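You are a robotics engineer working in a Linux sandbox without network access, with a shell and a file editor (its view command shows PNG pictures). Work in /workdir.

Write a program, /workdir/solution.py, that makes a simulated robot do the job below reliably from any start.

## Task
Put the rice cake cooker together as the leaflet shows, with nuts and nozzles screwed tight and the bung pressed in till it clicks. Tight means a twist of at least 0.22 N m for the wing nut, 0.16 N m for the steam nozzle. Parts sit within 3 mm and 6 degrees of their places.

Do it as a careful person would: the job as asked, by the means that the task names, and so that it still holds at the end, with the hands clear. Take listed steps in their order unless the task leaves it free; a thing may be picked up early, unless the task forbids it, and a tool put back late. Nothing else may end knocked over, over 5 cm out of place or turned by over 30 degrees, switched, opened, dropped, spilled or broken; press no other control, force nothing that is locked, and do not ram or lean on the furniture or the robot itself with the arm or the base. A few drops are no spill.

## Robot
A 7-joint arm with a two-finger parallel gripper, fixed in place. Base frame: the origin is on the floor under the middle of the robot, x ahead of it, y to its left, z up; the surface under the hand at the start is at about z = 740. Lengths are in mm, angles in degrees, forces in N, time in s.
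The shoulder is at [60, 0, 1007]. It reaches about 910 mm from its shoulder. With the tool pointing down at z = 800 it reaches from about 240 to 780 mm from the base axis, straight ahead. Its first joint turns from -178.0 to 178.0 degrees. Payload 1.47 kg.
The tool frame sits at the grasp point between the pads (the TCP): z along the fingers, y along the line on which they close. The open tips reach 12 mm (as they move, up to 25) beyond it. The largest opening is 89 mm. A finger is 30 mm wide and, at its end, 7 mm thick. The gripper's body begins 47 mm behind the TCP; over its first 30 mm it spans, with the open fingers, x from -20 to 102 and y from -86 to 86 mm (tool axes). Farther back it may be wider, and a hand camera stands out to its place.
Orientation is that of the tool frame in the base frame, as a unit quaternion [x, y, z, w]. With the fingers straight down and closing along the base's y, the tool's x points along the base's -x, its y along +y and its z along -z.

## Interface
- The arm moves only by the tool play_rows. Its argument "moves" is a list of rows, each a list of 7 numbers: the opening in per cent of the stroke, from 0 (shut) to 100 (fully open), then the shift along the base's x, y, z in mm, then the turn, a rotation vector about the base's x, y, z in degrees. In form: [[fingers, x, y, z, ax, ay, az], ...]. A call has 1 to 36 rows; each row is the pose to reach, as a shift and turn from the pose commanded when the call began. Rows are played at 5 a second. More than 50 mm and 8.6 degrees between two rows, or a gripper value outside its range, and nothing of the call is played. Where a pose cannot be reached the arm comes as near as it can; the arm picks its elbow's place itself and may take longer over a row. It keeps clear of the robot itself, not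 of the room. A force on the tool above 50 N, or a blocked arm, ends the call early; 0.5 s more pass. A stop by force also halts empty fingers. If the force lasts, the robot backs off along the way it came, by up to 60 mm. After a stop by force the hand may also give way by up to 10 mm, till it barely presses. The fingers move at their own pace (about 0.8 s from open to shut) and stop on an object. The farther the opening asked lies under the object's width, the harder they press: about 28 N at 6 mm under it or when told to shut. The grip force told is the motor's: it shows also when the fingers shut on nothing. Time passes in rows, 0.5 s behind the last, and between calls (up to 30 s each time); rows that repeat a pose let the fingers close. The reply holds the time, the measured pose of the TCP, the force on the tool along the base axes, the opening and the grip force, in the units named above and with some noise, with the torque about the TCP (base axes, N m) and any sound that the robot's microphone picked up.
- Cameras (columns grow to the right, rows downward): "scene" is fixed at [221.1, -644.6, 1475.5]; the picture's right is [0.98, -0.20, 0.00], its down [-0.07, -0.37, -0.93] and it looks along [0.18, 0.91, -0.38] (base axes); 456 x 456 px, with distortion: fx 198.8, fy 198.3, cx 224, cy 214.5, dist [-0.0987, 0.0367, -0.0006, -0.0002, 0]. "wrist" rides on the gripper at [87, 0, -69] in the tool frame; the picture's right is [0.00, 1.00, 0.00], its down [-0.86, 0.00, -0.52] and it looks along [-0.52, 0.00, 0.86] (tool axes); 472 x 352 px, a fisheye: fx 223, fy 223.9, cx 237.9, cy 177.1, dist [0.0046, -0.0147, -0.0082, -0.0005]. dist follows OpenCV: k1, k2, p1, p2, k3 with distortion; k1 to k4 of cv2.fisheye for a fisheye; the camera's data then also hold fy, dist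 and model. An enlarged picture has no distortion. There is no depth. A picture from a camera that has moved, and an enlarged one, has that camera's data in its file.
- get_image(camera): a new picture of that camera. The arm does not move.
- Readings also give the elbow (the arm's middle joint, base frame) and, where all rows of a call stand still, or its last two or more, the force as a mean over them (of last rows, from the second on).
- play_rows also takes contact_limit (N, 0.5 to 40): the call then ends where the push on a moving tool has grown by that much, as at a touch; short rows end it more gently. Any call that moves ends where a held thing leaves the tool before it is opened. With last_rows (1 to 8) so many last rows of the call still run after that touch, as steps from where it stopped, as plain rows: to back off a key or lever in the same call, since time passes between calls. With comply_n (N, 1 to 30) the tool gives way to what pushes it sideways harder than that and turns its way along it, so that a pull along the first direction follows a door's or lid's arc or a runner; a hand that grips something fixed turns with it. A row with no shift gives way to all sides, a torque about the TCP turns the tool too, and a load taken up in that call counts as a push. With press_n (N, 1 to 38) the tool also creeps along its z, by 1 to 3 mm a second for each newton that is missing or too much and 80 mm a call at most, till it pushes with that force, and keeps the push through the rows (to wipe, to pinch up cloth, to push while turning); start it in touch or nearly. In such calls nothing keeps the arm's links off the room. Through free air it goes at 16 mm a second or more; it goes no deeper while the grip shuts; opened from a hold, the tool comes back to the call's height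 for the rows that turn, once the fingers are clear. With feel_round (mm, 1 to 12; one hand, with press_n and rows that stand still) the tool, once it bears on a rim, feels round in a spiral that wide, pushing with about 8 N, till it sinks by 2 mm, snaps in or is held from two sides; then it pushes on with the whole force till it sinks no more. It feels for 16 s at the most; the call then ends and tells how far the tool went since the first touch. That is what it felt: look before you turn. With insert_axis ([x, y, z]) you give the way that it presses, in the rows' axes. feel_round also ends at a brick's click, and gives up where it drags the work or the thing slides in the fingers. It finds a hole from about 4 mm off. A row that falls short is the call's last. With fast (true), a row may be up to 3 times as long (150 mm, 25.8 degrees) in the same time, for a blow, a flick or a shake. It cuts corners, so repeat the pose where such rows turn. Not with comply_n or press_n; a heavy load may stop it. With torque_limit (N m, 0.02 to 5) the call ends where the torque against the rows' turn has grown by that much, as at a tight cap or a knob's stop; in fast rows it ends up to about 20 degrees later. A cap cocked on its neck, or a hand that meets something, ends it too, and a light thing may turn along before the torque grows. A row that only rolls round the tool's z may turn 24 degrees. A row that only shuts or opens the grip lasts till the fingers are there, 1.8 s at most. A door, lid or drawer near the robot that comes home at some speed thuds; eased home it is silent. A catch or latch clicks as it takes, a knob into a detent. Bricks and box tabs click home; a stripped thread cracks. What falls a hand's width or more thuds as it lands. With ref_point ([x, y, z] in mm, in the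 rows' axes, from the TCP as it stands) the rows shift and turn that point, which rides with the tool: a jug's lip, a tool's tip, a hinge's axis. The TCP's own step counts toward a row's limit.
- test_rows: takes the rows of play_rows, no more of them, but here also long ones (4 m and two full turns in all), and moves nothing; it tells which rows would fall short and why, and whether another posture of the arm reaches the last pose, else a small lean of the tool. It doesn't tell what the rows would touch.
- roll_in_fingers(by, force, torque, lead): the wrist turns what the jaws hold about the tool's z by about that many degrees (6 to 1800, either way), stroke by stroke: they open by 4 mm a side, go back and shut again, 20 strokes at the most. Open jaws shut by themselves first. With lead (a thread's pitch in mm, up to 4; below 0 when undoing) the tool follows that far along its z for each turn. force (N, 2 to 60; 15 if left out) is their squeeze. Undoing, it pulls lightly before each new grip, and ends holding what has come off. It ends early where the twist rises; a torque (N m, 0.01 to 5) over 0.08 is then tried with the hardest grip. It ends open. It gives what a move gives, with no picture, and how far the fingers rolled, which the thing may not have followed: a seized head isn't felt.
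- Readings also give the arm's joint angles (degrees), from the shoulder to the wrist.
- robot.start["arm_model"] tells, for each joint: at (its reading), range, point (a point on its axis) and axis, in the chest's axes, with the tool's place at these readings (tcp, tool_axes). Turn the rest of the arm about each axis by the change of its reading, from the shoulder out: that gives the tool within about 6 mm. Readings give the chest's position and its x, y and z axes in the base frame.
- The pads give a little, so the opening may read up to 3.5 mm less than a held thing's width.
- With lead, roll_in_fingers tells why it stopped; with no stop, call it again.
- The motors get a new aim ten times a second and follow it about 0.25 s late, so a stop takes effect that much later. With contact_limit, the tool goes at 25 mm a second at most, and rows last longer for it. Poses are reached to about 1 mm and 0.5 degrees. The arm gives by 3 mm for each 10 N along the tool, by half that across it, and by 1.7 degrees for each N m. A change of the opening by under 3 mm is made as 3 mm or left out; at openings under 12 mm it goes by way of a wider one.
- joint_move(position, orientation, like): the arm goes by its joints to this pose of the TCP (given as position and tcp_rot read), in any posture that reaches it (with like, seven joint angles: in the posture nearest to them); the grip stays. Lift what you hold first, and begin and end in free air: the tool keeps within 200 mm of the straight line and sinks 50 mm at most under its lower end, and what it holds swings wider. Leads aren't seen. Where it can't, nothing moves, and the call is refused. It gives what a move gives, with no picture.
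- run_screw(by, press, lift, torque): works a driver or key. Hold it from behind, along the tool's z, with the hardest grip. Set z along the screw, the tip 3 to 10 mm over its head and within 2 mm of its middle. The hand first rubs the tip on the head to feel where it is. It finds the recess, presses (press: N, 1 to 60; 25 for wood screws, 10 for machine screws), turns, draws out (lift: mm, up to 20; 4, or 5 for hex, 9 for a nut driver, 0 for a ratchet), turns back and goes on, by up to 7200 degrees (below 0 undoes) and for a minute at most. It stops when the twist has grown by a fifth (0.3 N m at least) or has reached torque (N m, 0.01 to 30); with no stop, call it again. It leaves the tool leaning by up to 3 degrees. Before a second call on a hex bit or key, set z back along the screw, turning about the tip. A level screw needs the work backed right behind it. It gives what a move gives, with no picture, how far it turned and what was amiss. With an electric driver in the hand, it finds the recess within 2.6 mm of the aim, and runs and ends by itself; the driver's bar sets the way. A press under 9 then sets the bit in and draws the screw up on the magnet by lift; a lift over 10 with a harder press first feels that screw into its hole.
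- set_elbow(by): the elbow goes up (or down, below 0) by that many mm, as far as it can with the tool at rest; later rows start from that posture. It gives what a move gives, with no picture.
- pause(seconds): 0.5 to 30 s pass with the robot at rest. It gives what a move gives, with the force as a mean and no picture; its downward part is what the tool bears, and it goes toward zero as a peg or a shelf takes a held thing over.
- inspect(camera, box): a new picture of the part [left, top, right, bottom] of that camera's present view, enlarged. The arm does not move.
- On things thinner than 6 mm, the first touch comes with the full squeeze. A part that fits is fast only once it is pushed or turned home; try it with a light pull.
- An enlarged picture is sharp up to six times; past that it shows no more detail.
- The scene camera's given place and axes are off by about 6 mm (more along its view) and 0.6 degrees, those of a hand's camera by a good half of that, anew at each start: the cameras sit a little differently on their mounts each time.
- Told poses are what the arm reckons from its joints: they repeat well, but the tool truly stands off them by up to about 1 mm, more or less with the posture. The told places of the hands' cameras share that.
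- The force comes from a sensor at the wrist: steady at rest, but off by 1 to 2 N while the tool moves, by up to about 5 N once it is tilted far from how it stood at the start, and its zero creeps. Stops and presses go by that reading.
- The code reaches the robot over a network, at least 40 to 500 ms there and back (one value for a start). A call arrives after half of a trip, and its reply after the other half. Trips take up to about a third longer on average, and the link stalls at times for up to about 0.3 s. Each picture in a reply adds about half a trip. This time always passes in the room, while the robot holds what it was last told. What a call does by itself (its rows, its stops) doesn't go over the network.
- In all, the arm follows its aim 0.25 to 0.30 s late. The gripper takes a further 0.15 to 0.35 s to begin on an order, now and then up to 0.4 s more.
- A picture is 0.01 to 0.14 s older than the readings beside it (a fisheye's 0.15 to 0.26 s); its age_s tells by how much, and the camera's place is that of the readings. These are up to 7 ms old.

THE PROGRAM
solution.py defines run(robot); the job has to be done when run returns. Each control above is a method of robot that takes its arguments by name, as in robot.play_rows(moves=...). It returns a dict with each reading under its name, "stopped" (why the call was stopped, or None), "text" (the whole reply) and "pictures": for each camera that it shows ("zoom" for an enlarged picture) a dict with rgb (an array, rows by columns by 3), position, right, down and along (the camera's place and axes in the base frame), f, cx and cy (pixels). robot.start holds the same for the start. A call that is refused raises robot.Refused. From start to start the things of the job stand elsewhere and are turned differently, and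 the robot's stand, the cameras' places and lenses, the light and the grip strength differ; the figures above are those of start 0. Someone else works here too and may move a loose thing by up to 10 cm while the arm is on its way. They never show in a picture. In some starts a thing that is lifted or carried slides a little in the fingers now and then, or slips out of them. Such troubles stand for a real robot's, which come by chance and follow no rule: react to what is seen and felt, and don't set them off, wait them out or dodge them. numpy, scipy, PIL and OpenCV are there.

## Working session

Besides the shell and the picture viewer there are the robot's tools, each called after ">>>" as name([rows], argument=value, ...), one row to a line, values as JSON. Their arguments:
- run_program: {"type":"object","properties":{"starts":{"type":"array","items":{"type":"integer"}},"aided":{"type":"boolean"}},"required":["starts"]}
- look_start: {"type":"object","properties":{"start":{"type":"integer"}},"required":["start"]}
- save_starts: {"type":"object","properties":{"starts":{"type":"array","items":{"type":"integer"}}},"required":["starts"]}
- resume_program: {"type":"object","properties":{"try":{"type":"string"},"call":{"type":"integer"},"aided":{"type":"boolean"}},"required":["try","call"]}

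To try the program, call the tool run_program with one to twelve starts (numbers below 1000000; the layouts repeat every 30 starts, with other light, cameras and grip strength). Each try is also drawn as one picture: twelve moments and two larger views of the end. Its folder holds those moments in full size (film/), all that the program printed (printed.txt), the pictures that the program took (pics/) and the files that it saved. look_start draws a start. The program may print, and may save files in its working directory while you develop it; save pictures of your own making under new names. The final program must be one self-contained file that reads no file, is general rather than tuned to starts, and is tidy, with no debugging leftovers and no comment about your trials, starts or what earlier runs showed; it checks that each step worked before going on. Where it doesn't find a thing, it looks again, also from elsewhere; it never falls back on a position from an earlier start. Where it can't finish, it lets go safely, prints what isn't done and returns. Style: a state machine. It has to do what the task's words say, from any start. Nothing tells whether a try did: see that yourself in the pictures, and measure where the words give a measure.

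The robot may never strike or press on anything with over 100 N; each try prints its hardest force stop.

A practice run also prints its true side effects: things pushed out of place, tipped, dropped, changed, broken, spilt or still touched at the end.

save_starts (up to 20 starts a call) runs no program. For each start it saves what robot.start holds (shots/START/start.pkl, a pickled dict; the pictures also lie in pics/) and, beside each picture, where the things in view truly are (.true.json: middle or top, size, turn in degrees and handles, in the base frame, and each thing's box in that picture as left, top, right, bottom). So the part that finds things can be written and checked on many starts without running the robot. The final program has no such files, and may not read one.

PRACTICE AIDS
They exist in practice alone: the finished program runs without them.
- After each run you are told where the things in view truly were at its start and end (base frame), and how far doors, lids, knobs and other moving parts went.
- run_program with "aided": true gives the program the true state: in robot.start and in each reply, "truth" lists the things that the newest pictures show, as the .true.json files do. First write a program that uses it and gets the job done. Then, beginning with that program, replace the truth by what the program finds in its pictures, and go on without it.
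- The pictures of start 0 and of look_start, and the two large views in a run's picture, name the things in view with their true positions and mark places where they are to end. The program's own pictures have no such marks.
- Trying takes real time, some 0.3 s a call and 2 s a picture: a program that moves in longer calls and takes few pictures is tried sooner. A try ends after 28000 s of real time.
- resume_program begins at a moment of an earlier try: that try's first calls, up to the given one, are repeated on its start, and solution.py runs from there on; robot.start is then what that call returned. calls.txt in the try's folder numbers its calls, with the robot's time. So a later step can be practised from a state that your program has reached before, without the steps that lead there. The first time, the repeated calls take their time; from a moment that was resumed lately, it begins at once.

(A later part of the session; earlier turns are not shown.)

```bash
cd /workdir; ls; wc -l src/*; cat dev/build.sh; cat src/a_geom.py src/b_parts.py
```

```text
__pycache__
data
dev
pics
runs
shots
solution.py
src
start0
tmp
  159 src/a_geom.py
  193 src/b_parts.py
  506 src/c_vision.py
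  130 src/d_arm.py
  381 src/e_plan.py
  512 src/f_job.py
 1881 total
#!/bin/bash
# build.sh final | build.sh 'STOP expr' 'RESUME expr'
cd /workdir
cat src/a_geom.py src/b_parts.py src/c_vision.py src/d_arm.py src/e_plan.py src/f_job.py > solution.py
[ "$1" = final ] && exit
names=$(python3 - <<'P'
import re
s=open('/workdir/src/f_job.py').read().split('# ---- states',1)[1]
print(re.findall(r'    def (\w+)\(self\):',s))
P
)
printf '\nSTATE_NAMES=%s\nSTOP=lambda job,name: %s\nRESUME=%s\n' "$names" "${1:-False}" "${2:-None}" >> solution.py
cat dev/spy.py >> solution.py
[ -n "$3" ] && cat "$3" >> solution.py
python3 -m py_compile solution.py
"""Puts the rice cake cooker together: plate, ring, lid, wing nuts, nozzles, bung, tubes.

Lengths are in mm and angles in degrees. A pose is a 4 x 4 matrix in the base frame.
"""
import functools
import itertools
import operator

import cv2
import numpy as np
from scipy.optimize import least_squares
from scipy.spatial.transform import Rotation

TABLE = 740.0
SHOULDER = np.array([60.0, 0.0, 1007.0])
WIDEST_AZIMUTH = 105  # Farther round, the arm meets the robot's mast.
FARTHEST_LEAN_BACK = -40  # Farther back, the upper arm meets the robot's body.
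X, Y, Z = np.eye(3)
first = operator.itemgetter(0)


class Trouble(Exception):
    """A step did not go as planned."""


# ---------------------------------------------------------------- geometry

def unit(v):
    v = np.asarray(v, float)
    return v / np.linalg.norm(v)


def wrap(angle, period=360):
    return (angle + period / 2) % period - period / 2


def heading(angle):
    return np.array([np.cos(np.radians(angle)), np.sin(np.radians(angle)), 0.0])


def bearing(v):
    return float(np.degrees(np.arctan2(v[1], v[0])))


def polar(azimuth, radius, z):
    """A point given round the shoulder's axis."""
    return heading(azimuth) * radius + [SHOULDER[0], SHOULDER[1], z]


def azimuth_of(point):
    return bearing(point - SHOULDER)


def flat(v):
    return float(np.hypot(v[0], v[1]))


def shift(v):
    pose = np.eye(4)
    pose[:3, 3] = v
    return pose


def turn(axis, angle=1.0):
    """The pose turned by angle times the length of axis."""
    pose = np.eye(4)
    pose[:3, :3] = cv2.Rodrigues(np.radians(angle) * np.asarray(axis, float))[0]
    return pose


def turn_about(point, axis, angle=1.0):
    return shift(point) @ turn(axis, angle) @ shift(-np.asarray(point, float))


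def inverse(pose):
    return np.linalg.inv(pose)


def apply(pose, points):
    return np.asarray(points, float) @ pose[:3, :3].T + pose[:3, 3]


def place_of(pose):
    return pose[:3, 3].copy()


def rotation_between(a, b):
    """The rotation vector, in base axes, that takes pose a to pose b."""
    return Rotation.from_matrix(b[:3, :3] @ a[:3, :3].T).as_rotvec(degrees=True)


def alike(a, b, distance, angle):
    return np.linalg.norm(a[:3, 3] - b[:3, 3]) < distance and np.linalg.norm(rotation_between(a, b)) < angle


def angle_between(u, v):
    return float(np.degrees(np.arccos(np.clip(unit(u) @ unit(v), -1, 1))))


def tool_pose(point, camera_side, lean=0.0, toward=0.0):
    """Fingers down at point, camera on that side, then leant so that the tips point toward a bearing."""
    return shift(point) @ turn(heading(toward - 90), lean) @ turn(Z, camera_side) @ turn(X, 180)


def circle(centre, radius, count):
    angles = np.linspace(0, 2 * np.pi, count, endpoint=False)
    return np.asarray(centre, float) + radius * np.c_[np.cos(angles), np.sin(angles), 0 * angles]


class Kinematics:
    """The arm as seven joint axes, from the model that the robot tells."""

    def __init__(self, start):
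        model, chest = start["arm_model"], np.array(start["chest position"], float)
        self.rest = np.array(model["at"], float)
        self.limits = np.array(model["range"], float) + np.outer([4, 4, 4, 0, 4, 4, 4], [1, -1])
        self.limits[0] = -WIDEST_AZIMUTH - 3, WIDEST_AZIMUTH + 3
        self.limits[1, 0] = FARTHEST_LEAN_BACK
        self.points = np.array(model["point"], float) + chest
        self.axes = np.array([unit(axis) for axis in model["axis"]])
        self.tool = shift(np.array(model["tcp"]) + chest)
        self.tool[:3, :3] = Rotation.from_matrix(np.array(model["tool_axes"]).T).as_matrix()

    def forward(self, joints):
        """The tool's pose, and a point and the direction of each joint axis."""
        rotation, offset, points, axes = np.eye(3), np.zeros(3), [], []
        for point, axis, angle in zip(self.points, self.axes, np.radians(joints - self.rest)):
            points.append(rotation @ point + offset)
            axes.append(rotation @ axis)
            rotation = rotation @ cv2.Rodrigues(axis * angle)[0]
            offset = points[-1] - rotation @ point
        pose = shift(offset)
        pose[:3, :3] = rotation
        return pose @ self.tool, np.array(points), np.array(axes)

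    def solve(self, goal, seed=None):
        """Joint angles for the goal, with the elbow up and every joint in its range, or None."""
        if np.linalg.norm(apply(goal, [0, 0, -247]) - SHOULDER) > 730:
            return None
        joints = np.array([azimuth_of(place_of(goal)), 10, 0, 70, 0, 60, 0] if seed is None else seed, float)
        if seed is None:
            joints[6] = rotation_between(self.forward(joints)[0], goal) @ -Z
        for step in range(40):
            pose, points, axes = self.forward(joints)
            error = np.r_[(goal[:3, 3] - pose[:3, 3]) / 300, cv2.Rodrigues(goal[:3, :3] @ pose[:3, :3].T)[0].ravel()]
            swing = -np.radians(joints[2]) * 0.7 * (seed is None and step < 20)
            if np.linalg.norm(error) < 5e-4 and abs(swing) < 0.01:
                return joints if ((joints > self.limits[:, 0]) & (joints < self.limits[:, 1])).all() else None
            jacobian = np.vstack([np.cross(axes, pose[:3, 3] - points).T / 300, axes.T])
            back = jacobian.T @ np.linalg.inv(jacobian @ jacobian.T + 1e-4 * np.eye(6))
            change = back @ error + (np.eye(7) - back @ jacobian)[:, 2] * swing
            joints = joints + np.degrees(change) * min(1, 0.5 / np.abs(change).max())
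            joints[[4, 6]] = wrap(joints[[4, 6]])
        return None

    def solve_safely(self, goal, seed=None):
        """The same, but None also where the goal is within 4 mm of the edge of the arm's reach."""
        wrist = (apply(goal, [0, 0, -247]) - SHOULDER) * (1, 1, 0)
        return self.solve(shift(unit(wrist) * np.copysign(4, flat(wrist) - 400)) @ goal, seed)


# ---------------------------------------------------------------- the parts and the hand

def turned(*profile, at=(0, 0)):
    """Points of a convex solid of revolution, from (radius, height) pairs."""
    return np.vstack([circle([*at, z], r, 36 if r > 30 else 20) for r, z in profile])


def block(xs, ys, zs, step=1000):
    """Points on the faces of a box."""
    grids = [np.linspace(min(a), max(a), int(np.ceil(np.ptp(a) / step)) + 1) for a in (xs, ys, zs)]
    points = np.stack(np.meshgrid(*grids), -1).reshape(-1, 3)
    return points[((points == points.min(0)) | (points == points.max(0))).any(1)]


def rim(radius, z, at=(0, 0)):
    """A round edge, as rows of a point and a tangent."""
    spokes = circle([0, 0, 0], 1, int(12 + radius))
    return np.c_[spokes * radius + [*at, z], np.cross(Z, spokes)]


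def ridge(a, b, count):
    """A straight edge, as rows of a point and a tangent."""
    a, b = np.array(a, float), np.array(b, float)
    return np.c_[a + (np.arange(count)[:, None] + 0.5) / count * (b - a), np.tile(unit(b - a), (count, 1))]


def ears(half_width, reach, z):
    return [edge for s in (-1, 1) for edge in (
        ridge([-half_width + 2, s * reach, z], [half_width - 2, s * reach, z], 6),
        ridge([-half_width, s * 91, z], [-half_width, s * (reach - 2), z], 6),
        ridge([half_width, s * 91, z], [half_width, s * (reach - 2), z], 6))]


class Kind:
    """A part's shape, in a frame with the origin under its middle and z up.

    solids are convex pieces, rims and soles are sharp edges seen from above and below, outlined picks the
    solids whose silhouettes count as edges, toned those that stand out from the table,
    marks are the round patches (tone, inner radius, outer radius, height) that give it away,
    rests are the other ways it can lie (tilt, roll), and period is the turn after which it
    looks the same (0 for a round part).
    """

    def __init__(self, name, marks, solids, rims=(), soles=(), outlined=slice(None), toned=slice(None), rests=(), period=0):
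        self.name, self.marks, self.solids, self.toned, self.period = name, marks, solids, toned, period
        self.rims, self.soles = (np.vstack([np.zeros((0, 6)), *edges]) for edges in (rims, soles))
        self.outlined = solids[outlined]
        self.points = np.vstack(solids)
        self.middle = np.array([0, 0, self.points[:, 2].max() / 2])
        self.radius = np.linalg.norm(self.points - self.middle, axis=1).max()
        self.rests = [(0, 0), *rests]

    def resting(self, point, yaw=0.0, tilt=0.0, roll=0.0):
        """Its pose on the table with its middle over point; if it lies, its top points along yaw."""
        pose = turn(Z, yaw) @ turn(Y, tilt) @ turn(Z, roll) @ shift(-self.middle)
        return shift([point[0], point[1], TABLE - apply(pose, self.points)[:, 2].min()]) @ pose


WING = [(8.3, 3.5), (17, 8), (19.7, 15.7), (17, 22.5), (11.2, 21.3), (7, 11)]
STUDS = [(0, -100), (0, 100)]
SPIGOTS = [(0, 0), (-50, 0), (50, 0)]
FILLER = (-112, 0)

DRUM = Kind(
    "drum", [("grey", 68, 86, 99)],
    [*(turned((3.8, 107), (3.8, 119), at=at) for at in STUDS), turned((72, 0), (72, 96)), turned((86, 96), (86, 100)),
     *(block((-11, 11), (s * 88, s * 110), (94, 98)) for s in (-1, 1)), turned((14, 55), (14, 99), at=FILLER),
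     block((-100, -72), (-8, 8), (55, 75)), *(block((72, 120), (0, s * 32), (60, 85)) for s in (-1, 1))],
    [rim(86, 99.3), rim(68, 103), rim(14, 99, FILLER), rim(8.5, 99, FILLER), *ears(11, 110, 98)],
    outlined=slice(0, 2), period=360)
PLATE = Kind(
    "splash plate", [("grey", 15, 65, 32)],
    [turned((9.7, 77), (9.7, 92)), turned((2.8, 32), (2.8, 77)), turned((65, 0), (65, 32))],
    [rim(65, 32)], outlined=slice(0, 2))
RING = Kind(
    "sealing ring", [("red", 70, 85, 8)],
    [turned((85, 0), (85, 8))], [rim(84.6, 8), rim(70.8, 8)], outlined=slice(0, 0))
LID = Kind(
    "lid", [("grey", 0, 86, 4)],
    [*(turned((11, 12), (11, 22.7), at=at) for at in SPIGOTS), *(turned((5.7, 23), (5.7, 30), at=at) for at in SPIGOTS),
     turned((86, 0), (86, 3)), turned((70, 3), (50, 8), (20, 11)),
     *(block((-13, 13), (s * 86, s * 112), (0, 3)) for s in (-1, 1))],
    [rim(86, 3), *ears(13, 112, 3), *(rim(4.4, 3, at) for at in STUDS), *(rim(2.5, 30, at) for at in SPIGOTS)],
    outlined=slice(0, 3), period=180)
NUT = Kind(
    "wing nut", [("grey", 0, 15, 10)],
    [turned((8.5, 0), (8.5, 11)), *(np.array([(x, s * r, z) for r, z in WING for x in (-2.2, 2.2)]) for s in (-1, 1))],
    [rim(8.5, 11), rim(4.9, 11)], [rim(8.5, 0), rim(4.9, 0)],
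    rests=[(90, 0), (90, 20), (90, -20), (118.7, 0), (180, 0)], period=180)
NOZZLE = Kind(
    "steam nozzle", [("brass", 0, 13, 12)],
    [turned((13, 0), (13, 13.5)), turned((9.5, 13.5), (9.5, 30), (5.7, 40))], rests=[(101.5, 0)])
BUNG = Kind(
    "bung", [("tan", 0, 12, 24)],
    [turned((7.4, 0), (8.5, 4), (8.5, 12)), turned((13, 12), (13, 26), (10.2, 30))],
    [rim(10.2, 30)], [rim(7.4, 0)], toned=slice(1, 2), rests=[(64, 0), (90, 0), (180, 0)])
TUBE = Kind(
    "bamboo tube", [("purple", 0, 16, 55), ("tan", 8, 16, 110)],
    [turned((15, 0), (15.8, 12), (16.1, 55), (15.8, 98), (15, 110))],
    [rim(15, 110), rim(10.15, 110)], [rim(15, 0), rim(10.15, 0)], rests=[(90, 0)])
SEARCH_ORDER = (RING, PLATE, LID, TUBE, NOZZLE, BUNG, NUT)


class Thing:
    """A part where it is believed to be."""

    def __init__(self, kind, pose):
        self.kind, self.pose = kind, pose

    @property
    def middle(self):
        return apply(self.pose, self.kind.middle)

    @property
    def tilt(self):
        return angle_between(self.pose[:3, 2], Z)

    @property
    def yaw(self):
        return bearing(self.pose[:3, 1]) - 90

    @property
    def rolled(self):
        """Whether it lies with one wing down."""
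        return self.kind is NUT and abs(self.pose[2, 1]) > 0.15

    def solids(self):
        return [apply(self.pose, solid) for solid in self.kind.solids]

    def posts(self):
        """Upright cylinders round its solids, as rows of x, y, radius, bottom, top."""
        rows = []
        for points in self.solids():
            low, high = points.min(0), points.max(0)
            centre = (low + high)[:2] / 2
            rows.append([*centre, np.linalg.norm(points[:, :2] - centre, axis=1).max(), low[2], high[2]])
        return np.array(rows)


class Backdrop:
    """Something that is not bare table in a picture, and that hides no part."""

    def posts(self):
        return np.zeros((0, 5))


class Leaflet(Backdrop):
    """The card that leans back on the table; its frame has x along the foot and y toward the back."""
    HALF_WIDTH, HEIGHT, LEAN_BACK, DEPTH = 210, 266, 134, 193

    def __init__(self, pose):
        self.pose = pose

    def solids(self):
        side = [(0, 0), (self.LEAN_BACK, self.HEIGHT), (self.DEPTH, 0)]
        return [apply(self.pose, [(s * self.HALF_WIDTH, y, z) for y, z in side for s in (-1, 1)])]

    def distances(self, points):
        x, y, z = apply(inverse(self.pose), points).T
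        face = (z * self.LEAN_BACK - y * self.HEIGHT) / np.hypot(self.LEAN_BACK, self.HEIGHT)
        return np.max([np.abs(x) - self.HALF_WIDTH, face, z - self.HEIGHT], axis=0)


CAMERA_PLACE = np.array([87.0, 0.0, -69.0])
CAMERA_AXIS = unit([-0.5174, 0.0, 0.8558])
STROKE = 88.8


def finger_reach(opening):
    """How far the tips stand beyond the TCP."""
    return float(np.interp(opening, [0, 20, 40, 60, 75, STROKE], [24.3, 25, 24, 21, 17, 12]))


def finger_solids(opening):
    tip, inner = finger_reach(opening), opening / 2
    elbow = [np.interp(opening, [0, 24, 40, 60, STROKE], values) for values in ([54, 64, 71, 78, 87], [-36, -40, -45, -51, -65])]
    linkage = [(inner, tip - 38), (inner + 18, tip - 38), (inner + 39, tip - 58), elbow, (52, elbow[1] - 30)]
    linkage = np.array([(x, *point) for a, b in zip(linkage, linkage[1:]) for point in np.linspace(a, b, 4) for x in (-15, 0, 15)])
    return [solid * (1, s, 1) for s in (-1, 1) for solid in (
        block((-15, 15), (inner, inner + 7), (tip - 11, tip), 7.5),
        block((-15, 15), (inner, inner + 14), (tip - 38, tip - 11), 8), linkage)]


BODY_SOLIDS = [block((-25, 25), (-52, 52), (-75, -45), 13), block((-38, 38), (-52, 52), (-150, -75), 15),
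               block((-57, -33), (-18, 18), (-118, -78), 12)]
CAMERA_SOLIDS = [block((76, 110), (-15, 15), (-98, -62), 12), block((38, 96), (-12, 12), (-150, -98), 13)]


@functools.lru_cache
def hand_points(opening):
    return np.vstack(finger_solids(opening) + BODY_SOLIDS + CAMERA_SOLIDS)
```

```bash
cd /workdir; cat src/c_vision.py
```

```text
# ---------------------------------------------------------------- pictures

def ramp(values, low, high):
    return np.clip((values - low) / (high - low), 0, 1)


def log_tones(rgb):
    """Per pixel: warmth (red against green), yellowness and brightness, all as logarithms."""
    red, green, blue = cv2.split(np.log(cv2.GaussianBlur(rgb.astype(np.float32), (0, 0), 0.8) + 6))
    return np.dstack([red - green + 0.35 * (blue - green), green - blue, green])


def white_point(rgb):
    """The warmth and yellowness that this camera gives to grey things."""
    tones = log_tones(rgb)
    tones, white = tones[tones[..., 2] > 4.2][:, :2], np.array([0.01, 0.07])
    for width in (0.13, 0.07, 0.07):
        white = np.median(tones[(np.abs(tones - white) < (width, 0.22)).all(axis=1)], axis=0)
    return white


class Lens:
    """What is learnt about the wrist camera: how it sits on its mount, and its colour cast."""

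    def __init__(self, start):
        shot = start["pictures"]["wrist"]
        self.focus, self.centre = shot["f"], np.array([shot["cx"], shot["cy"]])
        self.size = np.array(shot["rgb"].shape[1::-1])
        self.white = white_point(shot["rgb"])
        self.mount = np.zeros(6)
        tool = shift(start["position"])
        tool[:3, :3] = Rotation.from_quat(start["tcp_rot"]).as_matrix()
        self.on_tool = inverse(tool) @ camera_pose(shot)

    def box(self, tool, points):
        """The square of the fisheye's view that takes in these points, as far as it can."""
        low, high = np.zeros(2), self.size * (1, 0.9)
        if points is not None:
            x, y, z = apply(inverse(tool @ self.on_tool), points).T
            spread = np.hypot(x, y) + 1e-9
            pixels = self.centre + np.c_[x, y] * (self.focus * np.arctan2(spread, z) / spread)[:, None]
            low, high = np.maximum(pixels.min(0), 0), np.minimum(pixels.max(0), self.size)
        half = np.clip((high - low).max() / 2, 40, 150)
        centre = np.clip((low + high) / 2, half, self.size - half)
        return [int(v) for v in (*(centre - half), *(centre + half))]


def camera_pose(shot):
    pose = shift(shot["position"])
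    pose[:3, :3] = Rotation.from_matrix(np.array([shot["right"], shot["down"], shot["along"]]).T).as_matrix()
    return pose


def nudge(values):
    """A small change of pose: three shifts, then a rotation vector."""
    return shift(values[:3]) @ turn(values[3:])


class Picture:
    """An enlarged wrist picture, split into the tones of the parts."""

    def __init__(self, shot, lens, opening):
        self.lens, self.told = lens, camera_pose(shot)
        self.tool = self.told @ inverse(lens.on_tool)
        self.matrix = np.array([[shot["f"], 0, shot["cx"]], [0, shot["f"], shot["cy"]], [0, 0, 1]])
        self.rgb = shot["rgb"]
        self.smooth = cv2.GaussianBlur(np.sqrt(self.rgb.astype(np.float32) * 255), (0, 0), 0.8)
        warm, yellow, light = cv2.split(log_tones(self.rgb))
        warm, yellow = warm - lens.white[0], yellow - lens.white[1]
        wood = ramp(warm, 0.06, 0.13) * ramp(-warm, -0.44, -0.36) * ramp(yellow, -0.06, 0.02) * ramp(-yellow, -1.05, -0.85)
        light -= np.median(light[wood > 0.9]) if wood.mean() > 0.05 else 4.4
        wood *= ramp(light, -1.2, -0.8)
        self.tones = {
            "wood": wood,
            "other": 1 - wood,
            "grey": ramp(-warm, -0.12, -0.06) * ramp(-yellow, -0.24, -0.14) * ramp(light, -0.9, -0.4),
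            "red": ramp(warm, 0.38, 0.5) * ramp(yellow, -0.1, 0),
            "brass": np.maximum(ramp(-warm, -0.17, -0.1) * ramp(yellow, 0.3, 0.45), ramp(yellow, 0.85, 1.05)),
            "tan": ramp(-warm, -0.14, -0.08) * ramp(yellow, 0.12, 0.2) * ramp(-yellow, -0.6, -0.45) * ramp(light, 0, 0.3),
            "purple": ramp(warm, 0.08, 0.16) * ramp(-yellow, 0.05, 0.2) * ramp(light, -1.7, -1.3)}
        self.tones = {name: layer.astype(np.float32) for name, layer in self.tones.items()}
        self.fingers = self.cover([apply(self.tool, solid) for solid in finger_solids(opening) + BODY_SOLIDS], 3)

    @property
    def camera(self):
        return self.told @ nudge(self.lens.mount)

    def project(self, points, camera=None):
        seen = apply(inverse(self.camera if camera is None else camera), points)
        return (seen / np.maximum(seen[:, 2:], 5) @ self.matrix.T)[:, :2]

    def cover(self, solids, margin):
        """1 where the solids, grown by margin mm, are seen."""
        mask = np.zeros(self.rgb.shape[:2], np.uint8)
        for points in solids:
            depths = apply(inverse(self.camera), points)[:, 2]
            if (depths > 10).sum() > 2:
                hull = cv2.convexHull(np.round(self.project(points[depths > 10])).astype(np.int32))
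                cv2.fillConvexPoly(mask, hull, 1)
                cv2.polylines(mask, [hull], True, 1, 1 + int(2 * margin * self.matrix[0, 0] / max(depths.mean(), 80)))
        return mask

    def open_view(self, others, margin=3):
        """1 where neither the hand nor those things are in the picture."""
        solids = [solid for thing in others for solid in thing.solids()]
        return 1 - (self.fingers | self.cover(solids, margin)).astype(np.float32)

    def from_above(self, layer, grid, height):
        """The layer laid onto a level grid at that height, and 0 off the picture."""
        plane = np.array([[grid.cell, 0, grid.corner[0]], [0, grid.cell, grid.corner[1]], [0, 0, height], [0, 0, 1]])
        seen = inverse(self.camera)[:3] @ plane
        columns, rows = grid.size
        ahead = seen[2, 0] * np.arange(columns) + seen[2, 1] * np.arange(rows)[:, None] + seen[2, 2] > 0
        flags = cv2.INTER_LINEAR | cv2.WARP_INVERSE_MAP
        return cv2.warpPerspective(layer, self.matrix @ seen, grid.size, flags=flags) * ahead

    def find_edges(self, points, tangents, reach):
        """The nearest strong edge across each point, within reach pixels: places, normals, strengths."""
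        pixels = self.project(points)
        along = self.project(points + 0.1 * tangents) - pixels
        along /= np.linalg.norm(along, axis=1, keepdims=True) + 1e-12
        normals = np.c_[along[:, 1], -along[:, 0]]
        offsets = np.arange(-reach - 1, reach + 1.01, 0.5)
        line = pixels[:, None] + offsets[:, None] * normals[:, None]
        profile = sum(cv2.remap(self.smooth, (line + k * along[:, None]).astype(np.float32), None, cv2.INTER_LINEAR,
                                borderMode=cv2.BORDER_REPLICATE) for k in (-1.5, 0, 1.5)) / 3
        slope = np.linalg.norm(profile[:, 2:] - profile[:, :-2], axis=2)
        before, middle, after, offsets = slope[:, :-2], slope[:, 1:-1], slope[:, 2:], offsets[2:-2]
        peaks = middle * (middle >= after) * (middle > before)
        best = np.arange(len(points)), np.argmax(peaks * np.exp(-(offsets / reach) ** 2), axis=1)
        curve = np.minimum(before[best] - 2 * middle[best] + after[best], -1e-6)
        found = offsets[best[1]] + np.clip(0.25 * (before[best] - after[best]) / curve, -0.5, 0.5)
        return pixels + found[:, None] * normals, normals, peaks[best]


class Grid:
    """Square cells on a level plane."""

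    def __init__(self, centre, half_sizes, cell):
        counts = np.ceil(np.broadcast_to(half_sizes, 2) / cell).astype(int)
        self.cell, self.size = cell, tuple(int(n) for n in 2 * counts + 1)
        self.corner = np.asarray(centre[:2], float) - counts * cell

    def cells(self, points):
        return (np.asarray(points)[..., :2] - self.corner) / self.cell

    def peak(self, scores):
        _, score, _, cell = cv2.minMaxLoc(scores)
        return score, np.array([*(self.corner + np.array(cell) * self.cell), TABLE])

    def annulus(self, inner, outer):
        steps = np.arange(-int(outer / self.cell), int(outer / self.cell) + 1) * self.cell
        radii = np.hypot(steps, steps[:, None])
        kernel = ((radii >= inner) & (radii <= outer)).astype(np.float32)
        return kernel / kernel.sum()


def correlate(layer, kernel):
    return cv2.filter2D(layer, -1, kernel, borderType=cv2.BORDER_CONSTANT)


# ---------------------------------------------------------------- fitting shapes to pictures

def in_sight(points, eye, posts):
    """Whether the line from each point to the eye passes all the posts."""
    if not len(posts):
        return np.ones(len(points), bool)
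    way = eye - points
    centre = posts[:, :2] - points[:, None, :2]
    enter = np.maximum((posts[:, 3] + 0.3 - points[:, 2:]) / way[:, 2:], 0)
    leave = np.minimum((posts[:, 4] - 1.2 - points[:, 2:]) / way[:, 2:], 1)
    nearest = np.einsum("pqk,pk->pq", centre, way[:, :2]) / (way[:, :2] ** 2).sum(1, keepdims=True).clip(1e-6)
    gaps = np.linalg.norm(np.clip(nearest, enter, leave)[..., None] * way[:, None, :2] - centre, axis=2)
    return ~((enter < leave) & (gaps < posts[:, 2] - 0.5)).any(1)


def outline(picture, solids):
    """The solids' joint silhouette, as rows of a point and a tangent."""
    corners = [picture.project(points).astype(np.float32) for points in solids]
    orders = [cv2.convexHull(pixels, returnPoints=False).ravel() for pixels in corners]
    hulls = [pixels[order] for pixels, order in zip(corners, orders)]
    rows = [np.zeros((0, 6))]
    for points, order, own in zip(solids, orders, hulls):
        for a, b in zip(points[order], np.roll(points[order], -1, axis=0)):
            edge = ridge(a, b, max(1, int(np.linalg.norm(b - a) / 2)))
            rows.append(edge[[all(hull is own or cv2.pointPolygonTest(hull, tuple(pixel), True) < -1.5 for hull in hulls)
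                              for pixel in picture.project(edge[:, :3])]])
    return np.vstack(rows)


def visible_edges(picture, things, others):
    """The things' edges that the picture should show, and their share of all edges."""
    eye, shown, total = place_of(picture.camera), [], 0
    for thing in things:
        facing = unit(eye - thing.middle) @ thing.pose[:3, 2]
        rims = thing.kind.rims if facing > 0.25 else thing.kind.soles if facing < -0.25 else np.zeros((0, 6))
        rims = np.c_[apply(thing.pose, rims[:, :3]), rims[:, 3:] @ thing.pose[:3, :3].T]
        edges = np.vstack([rims, outline(picture, [apply(thing.pose, solid) for solid in thing.kind.outlined])])
        posts = [other.posts() for other in [*things, *others] if other is not thing]
        shown.append(edges[in_sight(edges[:, :3], eye, np.vstack([np.zeros((0, 5)), *posts]))])
        total += len(edges)
    edges = np.vstack(shown)
    columns, rows = np.round(picture.project(edges[:, :3])).astype(int).T
    height, width = picture.fingers.shape
    inside = (columns > 3) & (columns < width - 4) & (rows > 3) & (rows < height - 4)
    edges = edges[inside][picture.fingers[rows[inside], columns[inside]] == 0]
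    return edges, len(edges) / total


def fit_edges(pictures, things, others, spreads, reaches=(4, 2.5, 1.5, 1), frame=None, calibrate=False):
    """Moves the things, as one body, onto their edges in the pictures.

    spreads says how far they may move along and round each axis of frame; reaches are the
    search widths in mm. With calibrate the camera's mount is fitted too. Returns the share
    of the visible edge points that found an edge, and how many these were.
    """
    lens = pictures[0].lens
    frame = shift(things[0].middle) if frame is None else frame
    spreads = np.r_[spreads, np.array([4, 4, 8, 0.5, 0.5, 0.5]) * calibrate]
    free, values = spreads > 0, np.zeros(12)
    poses, mount = [thing.pose for thing in things], lens.mount

    def motion(values):
        return frame @ nudge(values[:6]) @ inverse(frame)

    def misses(chosen):
        trial = values.copy()
        trial[free] = chosen
        move = motion(trial) @ inverse(motion(values))
        return np.concatenate([0.3 * chosen / spreads[free]] + [
            ((picture.project(apply(move, points), picture.told @ nudge(mount + trial[6:])) - found) * normals).sum(1) / scale
            for picture, points, found, normals, scale in matches])

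    for reach in reaches:
        matches, expected = [], 0
        for picture in pictures:
            edges, _ = visible_edges(picture, things, others)
            if len(edges):
                scale = picture.matrix[0, 0] / np.linalg.norm(edges[:, :3].mean(0) - place_of(picture.camera))
                found, normals, strengths = picture.find_edges(edges[:, :3], edges[:, 3:], max(2.0, reach * scale))
                strong = strengths > 4
                matches.append((picture, edges[strong, :3], found[strong], normals[strong], scale))
                expected += len(edges)
        if sum(len(match[1]) for match in matches) < 12:
            return 0.0, 0
        result = least_squares(misses, values[free], loss="cauchy", f_scale=reach / 4, max_nfev=12)
        values[free] = result.x
        lens.mount = mount + values[6:]
        for thing, pose in zip(things, poses):
            thing.pose = motion(values) @ pose
    hits = int((np.abs(result.fun[free.sum():]) < 0.6 * reaches[-1]).sum())
    return hits / expected, hits


ON_TABLE = (10, 10, 0, 0, 0, 15)


def fit_held(picture, thing):
    """The held thing, fitted anew from several ways that it may have slid in the fingers, and its share of edges."""
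    kind, grip = thing.kind, picture.tool @ shift(Z * 18)
    spreads = (4, 0.3, 4, 3 if kind is RING else 0.3, 6, 8 if kind in (LID, RING) else 0)
    slides = [(0, 0, 0, 0, 0, 0), (0, 0, 4, 0, 0, 0), (0, 0, 2, 0, 6, 0), (0, 0, 2, 0, -6, 0)]
    slides += [(0, 0, 0, 0, 0, yaw) for yaw in (-10, -5, 5, 10) if kind is LID]
    fits = []
    for slide in slides:
        seen = Thing(kind, grip @ nudge(slide) @ inverse(grip) @ thing.pose)
        share, _ = fit_edges([picture], [seen], [], spreads, (4, 2.5, 1.5, 1) if kind.radius > 60 else (2.5, 1.5, 1), grip)
        fits.append((share + 0.05 * (not fits), seen))
    return max(fits, key=first)


def fit_seated(pictures, thing, others):
    """A part on the cooker, fitted anew from several ways that it may have stuck, and its share of edges."""
    starts, fits = [shift(Z * height) for height in (0, 4, 8, 14)], []
    if thing.kind is TUBE:
        starts += [shift(Z * 8) @ turn_about(apply(thing.pose, Z * 8), axis, 10) for axis in circle(0 * Z, 1, 10)]
    for start in starts:
        seen = Thing(thing.kind, start @ thing.pose)
        share, _ = fit_edges(pictures, [seen], others, (3, 3, 3, 4, 4, 10 * bool(thing.kind.period)), (3, 2, 1.2, 1))
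        fits.append((share + 0.05 * (not fits), seen))
    return max(fits, key=first)


def evidence(picture, kind):
    """How much each pixel looks like a small part of that kind."""
    if kind is TUBE:
        return picture.tones["other"] * (1 - picture.tones["grey"])
    return np.maximum(picture.tones[kind.marks[0][0]], 0.5 * picture.tones["other"])


def match_silhouettes(pictures, kind, point, reach, others):
    """Poses within reach of point whose silhouettes suit the pictures, with their scores, the best first.

    There is one for each way of resting and each sixth of a turn.
    """
    grid, stencil = Grid(point, reach + 1.6 * kind.radius + 8, 1.0), Grid(point, 1.6 * kind.radius + 6, 1.0)
    within = grid.cells(point)
    near = np.hypot(np.arange(grid.size[0]) - within[0], np.arange(grid.size[1])[:, None] - within[1]) <= reach
    views, best = [(picture, evidence(picture, kind) - 0.4, picture.open_view(others)) for picture in pictures], {}

    def shadow(solids, eye, height):
        mask = np.zeros(stencil.size[::-1], np.uint8)
        for points in solids:
            cells = stencil.cells(eye + (points - eye) * (eye[2] - height) / (eye[2] - points[:, 2:]))
            cv2.fillConvexPoly(mask, cv2.convexHull(np.round(16 * cells - 0.5).astype(np.int32)), 1, shift=4)
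        return mask.astype(np.float32)

    for tilt, roll in kind.rests:
        height = apply(kind.resting(point, 0, tilt), kind.middle)[2]
        layers = [(place_of(picture.camera), picture.from_above(layer * seen, grid, height),
                   picture.from_above(seen, grid, height)) for picture, layer, seen in views]
        for yaw in range(0, max(kind.period, 1) if tilt % 180 == 0 else 360, 10):
            solids = Thing(kind, kind.resting(point, yaw, tilt, roll)).solids()
            total, weight = 0, 0
            for eye, layer, seen in layers:
                inside, whole = shadow(solids[kind.toned], eye, height), shadow(solids, eye, height)
                band = cv2.dilate(inside, cv2.getStructuringElement(cv2.MORPH_ELLIPSE, (11, 11))) * (1 - whole)
                inside, band = inside / max(inside.sum(), 1), band / max(band.sum(), 1)
                total, weight = total + correlate(layer, inside - band), weight + correlate(seen, (inside + band) / 2)
            score, found = grid.peak(total / np.maximum(weight, 0.8) * near)
            if score >= best.get((tilt, roll, yaw // 60), [-1])[0]:
                best[tilt, roll, yaw // 60] = score, Thing(kind, kind.resting(found, yaw, tilt, roll))
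    return sorted(best.values(), key=first, reverse=True)


def fit_resting(pictures, guess, others, widely=False):
    """A part that rests on the table, fitted to its edges, and their share."""
    kind, lying, thing = guess.kind, 45 < guess.tilt < 135, Thing(guess.kind, guess.pose)
    spreads = (10, 10, 0, 8 * (kind is NUT and abs(thing.tilt - 90) < 5), 0, 15 * bool(kind.period or lying))
    reaches = (9, 6, 4, 2.5, 1.5, 1) if widely or kind.radius > 60 else (3, 2, 1.2, 1)
    return fit_edges(pictures, [thing], others, spreads, reaches, shift(thing.middle) @ turn(Z, thing.yaw))[0], thing


def recognise(pictures, guess, reach, others):
    """The part within reach of the guess, however it rests, and its share of edges."""
    kind, (share, seen) = guess.kind, fit_resting(pictures, guess, others)
    if kind.radius < 60 and share < 0.93:
        matches = match_silhouettes(pictures, kind, guess.middle, reach, others)
        starts = [Thing(kind, shift(offset) @ guess.pose) for offset in circle(0 * Z, 5, 4)]
        starts += [thing for score, thing in matches[:14] if score > max(0.15, matches[0][0] - 0.2)]
        for widely in (False, True):
            other_share, other = max((fit_resting(pictures, start, others, widely) for start in starts), key=first)
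            if other_share > share + 0.03:
                share, seen = other_share, other
            if share > 0.8:
                break
    if seen.tilt < 45 and guess.tilt < 45:
        seen.pose = seen.pose @ turn(Z, guess.yaw - seen.yaw + (wrap(seen.yaw - guess.yaw, kind.period) if kind.period else 0))
    return share, seen


def match_yaw(pictures, things):
    """Turns the things round the first one's axis until its ears, filler and handle show."""
    base = things[0]
    ends = [(0, s * y, 3 if base.kind is LID else 98) for s in (-1, 1) for y in (94, 98, 102, 106)]
    spots = np.array([(x + dx, y, z) for x, y, z in ends for dx in (-8, 0, 8)], float)
    if base.kind is DRUM:
        spots = np.vstack([spots, circle([*FILLER, 99], 11, 20)])
    views = [(picture, picture.tones["grey"] - picture.tones["wood"], picture.open_view([])) for picture in pictures]

    def score(yaw):
        total = 0
        for picture, layer, seen in views:
            for side, weight in ((0, 1), (-14, -0.5), (14, -0.5)):
                pixels = picture.project(apply(base.pose @ turn(Z, yaw + side), spots)).astype(np.float32)[None]
                total += weight * cv2.remap(layer * seen, pixels, None, cv2.INTER_LINEAR).sum()
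        return total

    move = turn_about(place_of(base.pose), Z, max(np.arange(0, base.kind.period, 2), key=score))
    for thing in things:
        thing.pose = move @ thing.pose


# ---------------------------------------------------------------- the table as a whole

TABLE_GRID = Grid((350, 0), (750, 1100), 3.0)


def mosaic(pictures, tone, height, others=()):
    """The tone on a level plane, averaged over the pictures, and how well each cell was seen."""
    total = weight = 0
    for picture in pictures:
        rows, columns = np.indices(picture.fingers.shape)
        rays = np.dstack([columns, rows, np.ones_like(rows)]) @ (picture.camera[:3, :3] @ inverse(picture.matrix)).T
        steep = (np.clip(-rays[..., 2] / np.linalg.norm(rays, axis=2), 0, 1) ** 4).astype(np.float32)
        seen = picture.open_view(others, 6) * steep
        total = total + picture.from_above(picture.tones[tone] * seen, TABLE_GRID, height)
        weight = weight + picture.from_above(seen, TABLE_GRID, height)
    return total / np.maximum(weight, 0.1), weight


def table_top(pictures):
    """The cells of the table, whatever stands on it."""
    wood = (mosaic(pictures, "wood", TABLE)[0] > 0.6).astype(np.uint8)
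    wood = cv2.morphologyEx(wood, cv2.MORPH_OPEN, np.ones((3, 3), np.uint8))
    broad = cv2.morphologyEx(wood, cv2.MORPH_OPEN, np.ones((9, 9), np.uint8))
    count, labels, stats, _ = cv2.connectedComponentsWithStats(cv2.dilate(broad, np.ones((41, 41), np.uint8)))
    if count < 2:
        raise Trouble("the table is not in view")
    cells = cv2.findNonZero(broad * (labels == 1 + np.argmax(stats[1:, cv2.CC_STAT_AREA])))
    top = np.zeros_like(wood)
    cv2.fillConvexPoly(top, cv2.convexHull(cells), 1)
    return top


class Floor(Backdrop):
    """All that lies beyond the table's edges, as strips level with the table."""

    def __init__(self, top):
        cells = cv2.approxPolyDP(cv2.convexHull(cv2.findNonZero(top)), 1, True)[:, 0]
        corners = np.c_[cells * TABLE_GRID.cell + TABLE_GRID.corner, np.full(len(cells), TABLE)]
        self.strips = []
        for a, b in zip(corners, np.roll(corners, -1, axis=0)):
            out = np.cross(unit(b - a), Z)
            out *= np.sign(out @ (a - corners.mean(0)))
            self.strips.append(np.array([p + out * d for p in np.linspace(a, b, 25) for d in (2, 60, 120)]))

    def solids(self):
        return self.strips


def find_leaflet(pictures):
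    """The leaflet, by its foot: a straight pale edge with wood before it and at both ends."""
    coarse = [cv2.resize(mosaic(pictures, tone, TABLE)[0], None, fx=0.5, fy=0.5, interpolation=cv2.INTER_AREA)
              for tone in ("grey", "wood")]
    cell, half = 2 * TABLE_GRID.cell, Leaflet.HALF_WIDTH
    steps = np.arange(-46, 47) * cell
    rows, columns = np.indices(coarse[0].shape)
    places = np.dstack([columns, rows]) * cell + TABLE_GRID.corner + cell / 4
    best = 0.0, None
    for yaw in np.arange(-180, 180, 3):
        along, back = heading(yaw)[:2], heading(yaw + 90)[:2]
        x, y = (steps * way[0] + steps[:, None] * way[1] for way in (along, back))
        patches = ((np.abs(x) < half) & (y > 0) & (y < 36), (np.abs(x) < half) & (y < 0) & (y > -36),
                   (np.abs(np.abs(x) - half - 30) < 25) & (np.abs(y) < 15))
        card, before, ends = (patch.astype(np.float32) / patch.sum() for patch in patches)
        scores = (correlate(coarse[0], card) + correlate(coarse[1], before + ends)) / 3
        _, score, _, (column, row) = cv2.minMaxLoc(scores * ((places - SHOULDER[:2]) @ back > 400))
        if score > best[0]:
            best = score, Leaflet(shift([*places[row, column], TABLE]) @ turn(Z, yaw))
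    return best[1] if best[0] > 0.78 else None


def find_disc(pictures, kind, foot, others, top):
    """The best place for a big round part with its foot at that height, and its score."""
    tone, inner, outer, height = kind.marks[0]
    scores = correlate(mosaic(pictures, tone, foot + height, others)[0], TABLE_GRID.annulus(inner + 2, outer - 2))
    scores -= correlate(mosaic(pictures, tone, foot + height)[0], TABLE_GRID.annulus(outer + 4, outer + 16))
    return TABLE_GRID.peak(scores * top)


def best_views(pictures, point, others, count=2):
    """The pictures that show the point most nearly from above."""
    def merit(picture):
        pixels = picture.project(circle(point, 25, 12)).astype(np.float32)[None]
        share = cv2.remap(picture.open_view(others), pixels, None, cv2.INTER_NEAREST).mean()
        return share * unit(place_of(picture.camera) - point)[2] ** 3

    merits = [merit(picture) for picture in pictures]
    return [pictures[k] for k in np.argsort(merits)[::-1][:count] if merits[k] >= 0.5 * max(merits)]


def find_small(pictures, kind, count, others, top):
    """Candidates for small parts of a kind: blobs of its tone, with the scores of their silhouettes."""
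    scores, found = 0, []
    for tone, inner, outer, height in kind.marks:
        layer = mosaic(pictures, tone, TABLE + height, others)[0]
        blob = correlate(layer, TABLE_GRID.annulus(inner, outer)) - correlate(layer, TABLE_GRID.annulus(outer + 12, outer + 24))
        scores = scores + blob.clip(0) * top
    for _ in range(count + 3):
        score, point = TABLE_GRID.peak(scores)
        if score < 0.05:
            break
        cv2.circle(scores, tuple(int(c) for c in np.round(TABLE_GRID.cells(point))), int(30 / TABLE_GRID.cell), 0, -1)
        views = best_views(pictures, point + kind.middle, others)
        found.append(match_silhouettes(views, kind, point, 30 if kind is TUBE else 12, others)[0])
    return sorted(found, key=first, reverse=True)


def find_loose(pictures, counts, others, top):
    """The loose parts on the table, each masking the search for the next, and the doubtful candidates."""
    found, doubtful = [], []
    for kind, count in counts.items():
        if kind is NOZZLE:
            others = [*others, Floor(top)]
        if not count:
            continue
        if kind.radius > 60:
            score, point = find_disc(pictures, kind, TABLE, others + found, top)
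            candidates = [(score, Thing(kind, kind.resting(point)))]
            if kind.period:
                match_yaw(best_views(pictures, point, [], 3), [candidates[0][1]])
        else:
            candidates = find_small(pictures, kind, count, others + found, top)
        for score, thing in candidates:
            if score > 0.2 and is_new(thing, found, count):
                (found if score > (0.5 if kind is TUBE else 0.6) else doubtful).append(thing)
    return found, doubtful


def is_new(thing, known, count):
    """Whether the thing can be one more of count such parts."""
    like = [other for other in known if other.kind is thing.kind]
    return len(like) < count and all(flat(thing.middle - other.middle) > 0.8 * max(other.kind.radius, 28) for other in like)
```

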